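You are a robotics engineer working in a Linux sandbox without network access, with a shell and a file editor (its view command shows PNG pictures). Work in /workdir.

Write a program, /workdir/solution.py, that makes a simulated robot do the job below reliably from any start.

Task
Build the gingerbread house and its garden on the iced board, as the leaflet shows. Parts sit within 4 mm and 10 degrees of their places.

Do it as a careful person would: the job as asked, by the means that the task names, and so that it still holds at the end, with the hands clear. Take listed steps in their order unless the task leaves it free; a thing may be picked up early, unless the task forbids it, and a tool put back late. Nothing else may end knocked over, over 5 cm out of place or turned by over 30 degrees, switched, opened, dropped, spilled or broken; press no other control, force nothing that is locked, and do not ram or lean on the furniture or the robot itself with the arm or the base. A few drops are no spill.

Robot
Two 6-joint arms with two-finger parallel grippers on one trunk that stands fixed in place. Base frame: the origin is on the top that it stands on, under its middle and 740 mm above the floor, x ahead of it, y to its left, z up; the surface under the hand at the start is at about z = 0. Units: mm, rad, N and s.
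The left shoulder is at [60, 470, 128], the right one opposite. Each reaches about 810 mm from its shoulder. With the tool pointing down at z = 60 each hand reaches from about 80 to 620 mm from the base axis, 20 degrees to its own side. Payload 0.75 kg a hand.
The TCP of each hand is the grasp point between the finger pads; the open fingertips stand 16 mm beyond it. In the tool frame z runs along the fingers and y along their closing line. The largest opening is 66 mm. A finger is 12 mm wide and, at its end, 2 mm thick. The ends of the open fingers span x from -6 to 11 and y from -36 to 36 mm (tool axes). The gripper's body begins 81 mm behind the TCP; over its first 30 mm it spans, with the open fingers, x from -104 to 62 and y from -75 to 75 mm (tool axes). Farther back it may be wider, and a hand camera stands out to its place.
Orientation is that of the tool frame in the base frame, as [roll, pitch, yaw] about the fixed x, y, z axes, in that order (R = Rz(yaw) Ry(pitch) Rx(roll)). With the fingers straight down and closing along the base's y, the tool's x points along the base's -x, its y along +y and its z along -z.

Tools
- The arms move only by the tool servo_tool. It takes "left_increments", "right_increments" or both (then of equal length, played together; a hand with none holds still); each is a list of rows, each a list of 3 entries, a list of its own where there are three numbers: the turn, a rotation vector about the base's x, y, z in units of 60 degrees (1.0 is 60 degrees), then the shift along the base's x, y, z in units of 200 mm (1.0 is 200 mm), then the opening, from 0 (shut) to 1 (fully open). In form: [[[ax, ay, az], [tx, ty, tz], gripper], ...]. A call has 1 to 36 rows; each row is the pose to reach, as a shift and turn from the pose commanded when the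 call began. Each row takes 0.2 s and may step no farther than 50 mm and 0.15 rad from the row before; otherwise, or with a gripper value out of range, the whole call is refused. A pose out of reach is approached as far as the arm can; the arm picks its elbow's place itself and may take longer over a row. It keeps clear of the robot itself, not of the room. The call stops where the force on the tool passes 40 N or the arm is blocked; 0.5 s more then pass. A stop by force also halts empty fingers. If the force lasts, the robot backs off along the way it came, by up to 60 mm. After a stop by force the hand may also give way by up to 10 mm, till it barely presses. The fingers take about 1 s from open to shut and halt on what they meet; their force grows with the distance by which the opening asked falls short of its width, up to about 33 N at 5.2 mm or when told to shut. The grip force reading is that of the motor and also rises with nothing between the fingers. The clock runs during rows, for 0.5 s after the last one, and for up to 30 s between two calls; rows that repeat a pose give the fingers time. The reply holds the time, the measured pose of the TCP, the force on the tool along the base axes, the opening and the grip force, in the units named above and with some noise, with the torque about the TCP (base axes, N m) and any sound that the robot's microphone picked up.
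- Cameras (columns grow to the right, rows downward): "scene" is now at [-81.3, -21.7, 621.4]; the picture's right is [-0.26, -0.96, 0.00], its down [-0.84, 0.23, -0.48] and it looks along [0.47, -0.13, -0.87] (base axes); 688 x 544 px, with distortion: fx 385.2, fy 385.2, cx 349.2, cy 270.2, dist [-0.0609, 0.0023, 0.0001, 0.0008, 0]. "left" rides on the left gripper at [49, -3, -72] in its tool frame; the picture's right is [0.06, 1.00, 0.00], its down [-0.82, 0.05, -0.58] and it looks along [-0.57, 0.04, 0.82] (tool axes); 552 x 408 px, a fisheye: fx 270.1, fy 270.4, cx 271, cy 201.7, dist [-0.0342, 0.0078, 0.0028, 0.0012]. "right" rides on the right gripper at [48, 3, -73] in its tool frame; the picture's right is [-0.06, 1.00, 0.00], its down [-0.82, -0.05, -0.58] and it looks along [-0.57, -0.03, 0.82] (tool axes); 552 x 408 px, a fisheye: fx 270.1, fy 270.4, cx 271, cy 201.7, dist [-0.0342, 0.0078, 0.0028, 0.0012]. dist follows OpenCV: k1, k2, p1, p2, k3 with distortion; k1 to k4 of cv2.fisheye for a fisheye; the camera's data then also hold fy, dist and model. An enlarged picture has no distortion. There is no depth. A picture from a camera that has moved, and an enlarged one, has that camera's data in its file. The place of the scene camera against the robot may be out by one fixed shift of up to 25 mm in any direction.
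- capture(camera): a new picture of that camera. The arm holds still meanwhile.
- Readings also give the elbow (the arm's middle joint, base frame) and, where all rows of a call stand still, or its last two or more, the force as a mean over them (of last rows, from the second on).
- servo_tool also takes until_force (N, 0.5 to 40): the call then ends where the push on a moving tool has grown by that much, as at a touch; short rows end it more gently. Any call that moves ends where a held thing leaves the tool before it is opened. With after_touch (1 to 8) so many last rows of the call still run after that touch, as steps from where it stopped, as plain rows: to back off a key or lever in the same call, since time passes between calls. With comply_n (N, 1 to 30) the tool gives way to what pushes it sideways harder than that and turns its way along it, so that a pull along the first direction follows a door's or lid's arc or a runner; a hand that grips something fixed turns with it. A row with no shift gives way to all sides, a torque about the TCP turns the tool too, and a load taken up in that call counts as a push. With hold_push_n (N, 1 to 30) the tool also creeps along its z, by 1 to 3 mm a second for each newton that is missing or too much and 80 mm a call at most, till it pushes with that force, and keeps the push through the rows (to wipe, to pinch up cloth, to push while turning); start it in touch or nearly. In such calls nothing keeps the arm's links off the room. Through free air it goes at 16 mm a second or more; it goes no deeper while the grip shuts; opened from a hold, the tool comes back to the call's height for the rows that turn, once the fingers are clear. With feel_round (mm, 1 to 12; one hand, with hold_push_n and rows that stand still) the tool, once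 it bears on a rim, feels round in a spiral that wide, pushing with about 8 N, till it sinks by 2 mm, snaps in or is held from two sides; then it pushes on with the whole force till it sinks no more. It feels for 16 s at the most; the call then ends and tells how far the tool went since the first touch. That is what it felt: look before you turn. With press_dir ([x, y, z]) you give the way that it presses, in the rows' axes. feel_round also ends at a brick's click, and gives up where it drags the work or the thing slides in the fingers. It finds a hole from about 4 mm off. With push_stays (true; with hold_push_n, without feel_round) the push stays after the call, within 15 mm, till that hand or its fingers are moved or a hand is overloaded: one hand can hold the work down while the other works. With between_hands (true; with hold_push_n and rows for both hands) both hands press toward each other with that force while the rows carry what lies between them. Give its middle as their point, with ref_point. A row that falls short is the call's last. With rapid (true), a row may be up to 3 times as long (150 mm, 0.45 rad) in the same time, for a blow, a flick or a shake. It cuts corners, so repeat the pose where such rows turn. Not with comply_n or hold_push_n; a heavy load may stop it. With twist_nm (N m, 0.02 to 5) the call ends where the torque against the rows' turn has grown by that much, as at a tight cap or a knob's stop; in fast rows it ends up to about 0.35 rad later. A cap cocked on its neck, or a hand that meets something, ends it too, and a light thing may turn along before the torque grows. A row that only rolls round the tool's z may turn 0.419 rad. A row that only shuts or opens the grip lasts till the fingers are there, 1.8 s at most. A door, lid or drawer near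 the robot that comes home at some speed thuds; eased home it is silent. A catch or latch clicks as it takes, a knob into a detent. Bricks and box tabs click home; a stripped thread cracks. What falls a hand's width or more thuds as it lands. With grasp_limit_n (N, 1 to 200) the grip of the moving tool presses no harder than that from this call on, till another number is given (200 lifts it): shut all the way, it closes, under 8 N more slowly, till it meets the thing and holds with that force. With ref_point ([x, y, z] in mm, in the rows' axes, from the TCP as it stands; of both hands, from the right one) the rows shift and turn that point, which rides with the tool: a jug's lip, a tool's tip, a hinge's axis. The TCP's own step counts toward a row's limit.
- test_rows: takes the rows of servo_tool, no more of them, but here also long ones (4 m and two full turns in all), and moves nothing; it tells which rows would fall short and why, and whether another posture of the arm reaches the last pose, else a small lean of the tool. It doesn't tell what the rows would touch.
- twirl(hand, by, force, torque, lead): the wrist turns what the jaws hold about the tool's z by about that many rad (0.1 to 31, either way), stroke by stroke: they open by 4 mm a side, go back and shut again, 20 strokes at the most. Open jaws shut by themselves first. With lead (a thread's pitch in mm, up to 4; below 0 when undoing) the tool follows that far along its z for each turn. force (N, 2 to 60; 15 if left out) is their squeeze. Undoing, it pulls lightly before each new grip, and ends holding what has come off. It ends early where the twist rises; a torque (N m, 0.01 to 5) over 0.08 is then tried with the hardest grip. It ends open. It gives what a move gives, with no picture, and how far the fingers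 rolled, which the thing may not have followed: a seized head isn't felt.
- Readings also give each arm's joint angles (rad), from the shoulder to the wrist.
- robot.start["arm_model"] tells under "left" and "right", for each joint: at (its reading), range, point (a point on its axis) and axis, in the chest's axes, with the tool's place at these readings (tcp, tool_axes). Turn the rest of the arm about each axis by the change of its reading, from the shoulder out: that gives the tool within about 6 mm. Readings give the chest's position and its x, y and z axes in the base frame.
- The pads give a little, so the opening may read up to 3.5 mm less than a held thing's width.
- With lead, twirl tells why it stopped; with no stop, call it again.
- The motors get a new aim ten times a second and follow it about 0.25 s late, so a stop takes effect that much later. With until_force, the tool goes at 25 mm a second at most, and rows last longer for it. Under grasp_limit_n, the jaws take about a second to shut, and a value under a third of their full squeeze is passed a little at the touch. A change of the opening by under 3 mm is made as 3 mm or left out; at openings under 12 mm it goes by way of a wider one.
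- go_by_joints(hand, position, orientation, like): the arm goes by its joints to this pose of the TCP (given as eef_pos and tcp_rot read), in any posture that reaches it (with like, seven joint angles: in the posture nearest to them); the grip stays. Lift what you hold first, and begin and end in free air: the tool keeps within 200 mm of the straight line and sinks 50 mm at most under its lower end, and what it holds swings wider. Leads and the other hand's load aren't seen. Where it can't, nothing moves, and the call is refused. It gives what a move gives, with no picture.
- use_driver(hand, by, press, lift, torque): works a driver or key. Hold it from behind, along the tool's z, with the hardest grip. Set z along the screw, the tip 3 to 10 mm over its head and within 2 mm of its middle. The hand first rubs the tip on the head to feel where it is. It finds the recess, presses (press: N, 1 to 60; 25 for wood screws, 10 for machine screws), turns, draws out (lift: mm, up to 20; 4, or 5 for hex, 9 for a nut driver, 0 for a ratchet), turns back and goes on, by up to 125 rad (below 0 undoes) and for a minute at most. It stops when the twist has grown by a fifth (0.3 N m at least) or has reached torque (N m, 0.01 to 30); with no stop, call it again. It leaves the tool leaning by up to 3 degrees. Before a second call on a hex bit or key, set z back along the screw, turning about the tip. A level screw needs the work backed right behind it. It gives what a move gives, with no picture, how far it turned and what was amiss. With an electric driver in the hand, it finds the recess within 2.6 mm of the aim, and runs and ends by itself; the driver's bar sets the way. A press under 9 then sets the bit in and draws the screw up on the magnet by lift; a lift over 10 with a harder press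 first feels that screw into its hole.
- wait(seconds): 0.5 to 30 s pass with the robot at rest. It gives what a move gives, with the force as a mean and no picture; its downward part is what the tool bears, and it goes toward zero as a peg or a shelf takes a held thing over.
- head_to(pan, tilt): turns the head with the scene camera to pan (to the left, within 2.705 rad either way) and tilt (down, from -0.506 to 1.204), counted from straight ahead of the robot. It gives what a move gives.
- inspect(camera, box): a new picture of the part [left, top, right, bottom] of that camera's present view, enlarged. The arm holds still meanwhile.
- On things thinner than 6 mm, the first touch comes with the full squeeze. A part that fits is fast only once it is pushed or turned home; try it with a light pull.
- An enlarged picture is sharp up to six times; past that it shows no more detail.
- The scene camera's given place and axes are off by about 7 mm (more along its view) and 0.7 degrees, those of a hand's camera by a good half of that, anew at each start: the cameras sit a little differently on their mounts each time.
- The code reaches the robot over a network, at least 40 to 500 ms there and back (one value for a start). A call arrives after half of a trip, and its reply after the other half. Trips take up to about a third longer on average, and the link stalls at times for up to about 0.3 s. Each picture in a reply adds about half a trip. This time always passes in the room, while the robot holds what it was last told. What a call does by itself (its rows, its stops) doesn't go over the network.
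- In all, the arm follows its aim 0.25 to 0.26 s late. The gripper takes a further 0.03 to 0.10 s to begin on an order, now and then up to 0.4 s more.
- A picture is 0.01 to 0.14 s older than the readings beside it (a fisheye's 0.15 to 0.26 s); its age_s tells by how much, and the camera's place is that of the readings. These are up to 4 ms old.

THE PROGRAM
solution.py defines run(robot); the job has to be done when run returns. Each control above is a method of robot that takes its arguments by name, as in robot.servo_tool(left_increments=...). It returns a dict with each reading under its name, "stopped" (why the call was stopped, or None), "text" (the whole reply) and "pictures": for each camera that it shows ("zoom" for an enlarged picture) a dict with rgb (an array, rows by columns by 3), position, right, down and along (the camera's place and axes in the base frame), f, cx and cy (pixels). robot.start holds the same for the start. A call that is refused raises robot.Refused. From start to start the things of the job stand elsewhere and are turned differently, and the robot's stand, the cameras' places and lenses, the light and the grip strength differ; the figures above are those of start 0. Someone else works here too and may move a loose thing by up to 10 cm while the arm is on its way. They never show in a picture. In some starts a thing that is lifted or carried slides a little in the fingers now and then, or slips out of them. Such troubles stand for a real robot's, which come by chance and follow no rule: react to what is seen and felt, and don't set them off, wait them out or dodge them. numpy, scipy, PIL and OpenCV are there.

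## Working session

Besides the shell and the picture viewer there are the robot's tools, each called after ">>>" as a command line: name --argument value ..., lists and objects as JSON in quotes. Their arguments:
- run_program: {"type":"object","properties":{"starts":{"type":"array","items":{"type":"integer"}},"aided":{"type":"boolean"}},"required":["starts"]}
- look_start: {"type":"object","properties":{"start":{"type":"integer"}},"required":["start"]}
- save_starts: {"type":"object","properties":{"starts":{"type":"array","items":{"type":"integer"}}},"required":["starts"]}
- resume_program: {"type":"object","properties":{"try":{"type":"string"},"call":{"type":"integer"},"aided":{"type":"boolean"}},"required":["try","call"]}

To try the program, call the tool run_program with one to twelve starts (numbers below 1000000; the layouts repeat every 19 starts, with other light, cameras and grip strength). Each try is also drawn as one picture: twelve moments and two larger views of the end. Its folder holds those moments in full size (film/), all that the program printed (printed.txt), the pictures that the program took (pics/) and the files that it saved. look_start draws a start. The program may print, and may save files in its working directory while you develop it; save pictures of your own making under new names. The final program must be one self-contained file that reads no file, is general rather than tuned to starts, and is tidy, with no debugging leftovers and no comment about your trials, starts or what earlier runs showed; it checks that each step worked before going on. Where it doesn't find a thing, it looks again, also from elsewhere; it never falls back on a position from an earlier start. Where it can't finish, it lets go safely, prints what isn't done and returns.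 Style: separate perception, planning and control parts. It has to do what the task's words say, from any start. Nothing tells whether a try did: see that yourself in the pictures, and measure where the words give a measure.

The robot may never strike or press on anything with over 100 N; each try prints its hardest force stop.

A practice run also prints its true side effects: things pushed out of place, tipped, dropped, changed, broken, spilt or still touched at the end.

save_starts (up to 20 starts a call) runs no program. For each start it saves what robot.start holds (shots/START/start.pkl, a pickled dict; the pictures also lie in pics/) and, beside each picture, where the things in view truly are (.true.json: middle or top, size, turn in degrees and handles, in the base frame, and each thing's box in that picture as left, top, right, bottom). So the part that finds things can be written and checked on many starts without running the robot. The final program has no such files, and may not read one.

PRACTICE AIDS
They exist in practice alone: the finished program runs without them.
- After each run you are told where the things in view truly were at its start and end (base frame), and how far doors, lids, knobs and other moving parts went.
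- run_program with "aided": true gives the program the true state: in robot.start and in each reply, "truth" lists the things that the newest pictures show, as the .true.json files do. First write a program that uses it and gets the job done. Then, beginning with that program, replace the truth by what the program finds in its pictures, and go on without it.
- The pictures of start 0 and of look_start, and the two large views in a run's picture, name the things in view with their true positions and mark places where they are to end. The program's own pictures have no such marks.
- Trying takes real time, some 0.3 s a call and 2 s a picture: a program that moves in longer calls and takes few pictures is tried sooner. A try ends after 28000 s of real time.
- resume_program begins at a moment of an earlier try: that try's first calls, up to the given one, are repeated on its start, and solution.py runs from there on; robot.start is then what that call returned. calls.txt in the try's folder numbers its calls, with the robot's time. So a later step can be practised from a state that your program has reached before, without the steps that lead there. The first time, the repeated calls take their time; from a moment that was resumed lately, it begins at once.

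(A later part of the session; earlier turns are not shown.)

View /workdir/v/a.png

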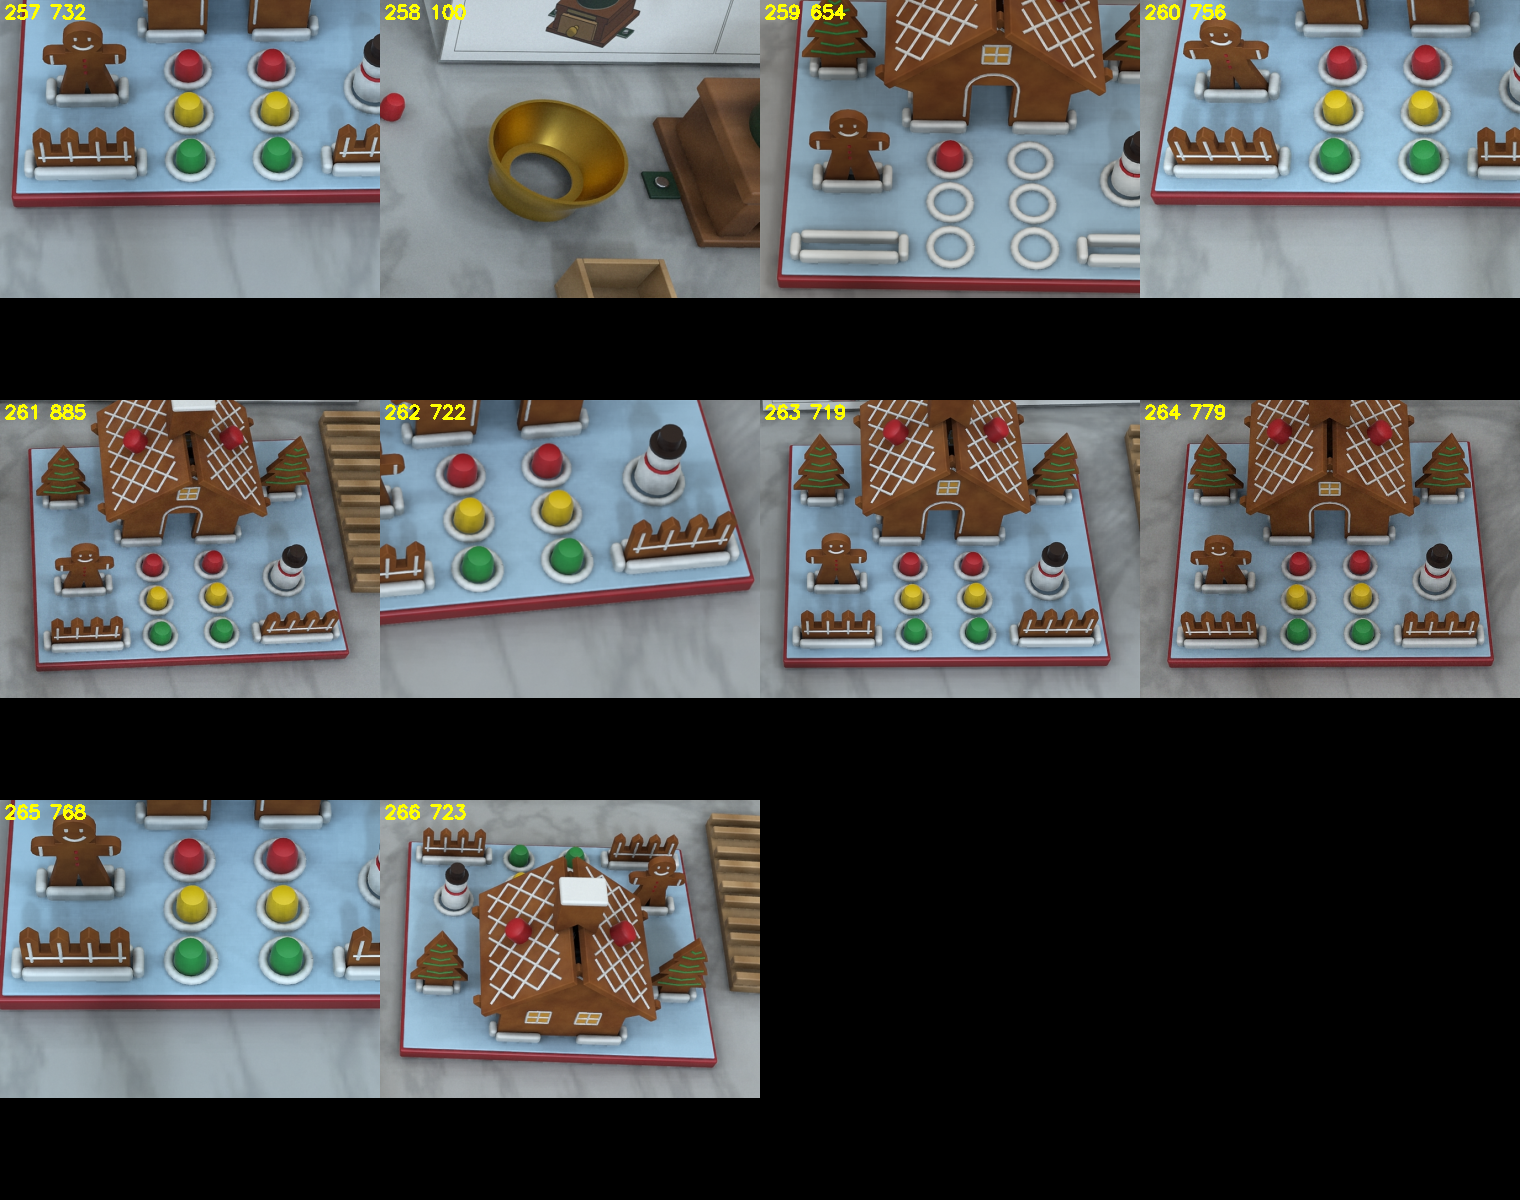

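View /workdir/runs/050_start259/film.png

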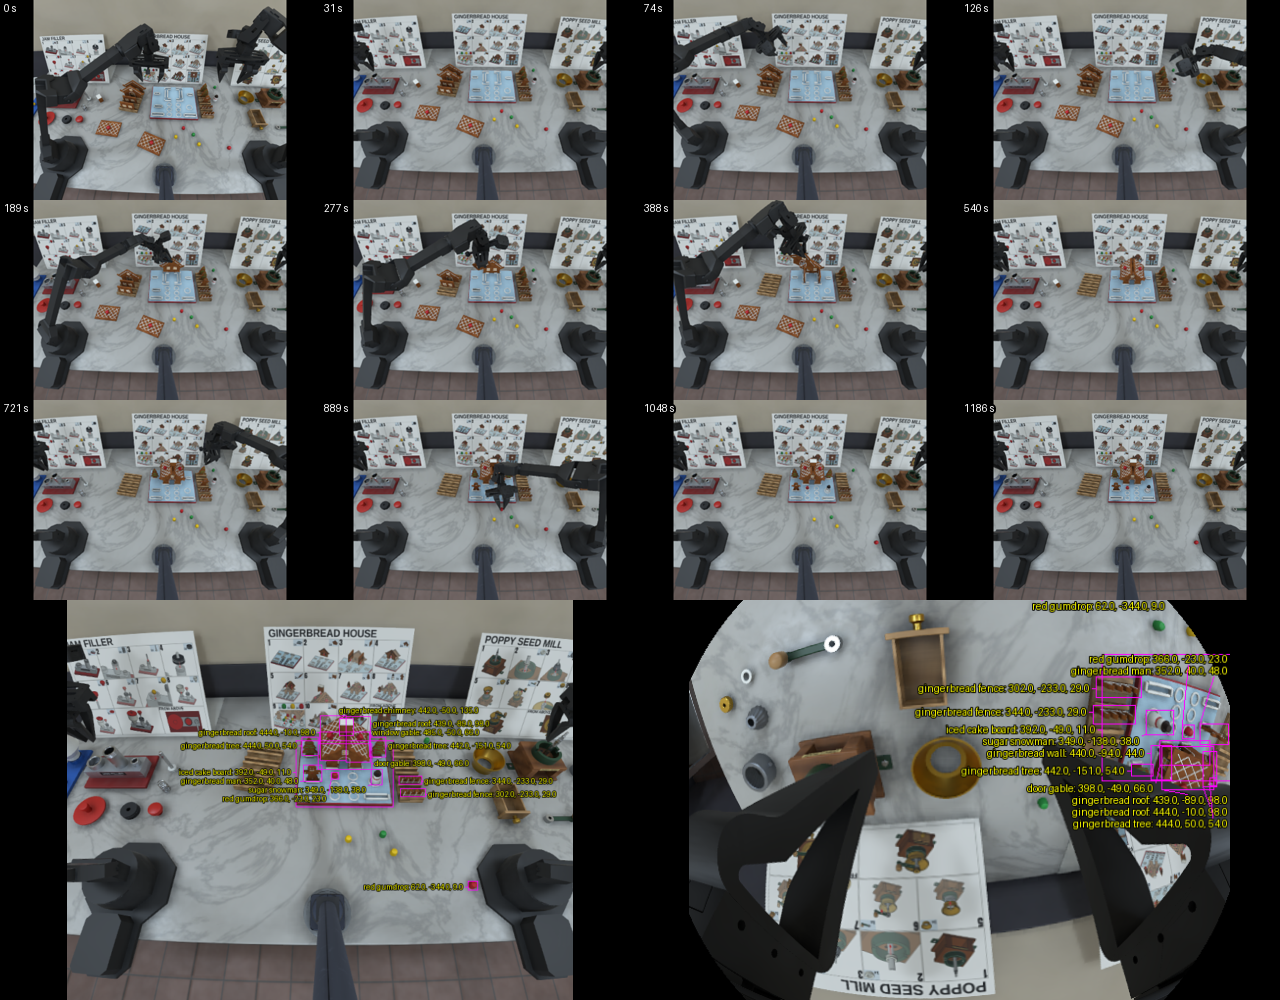

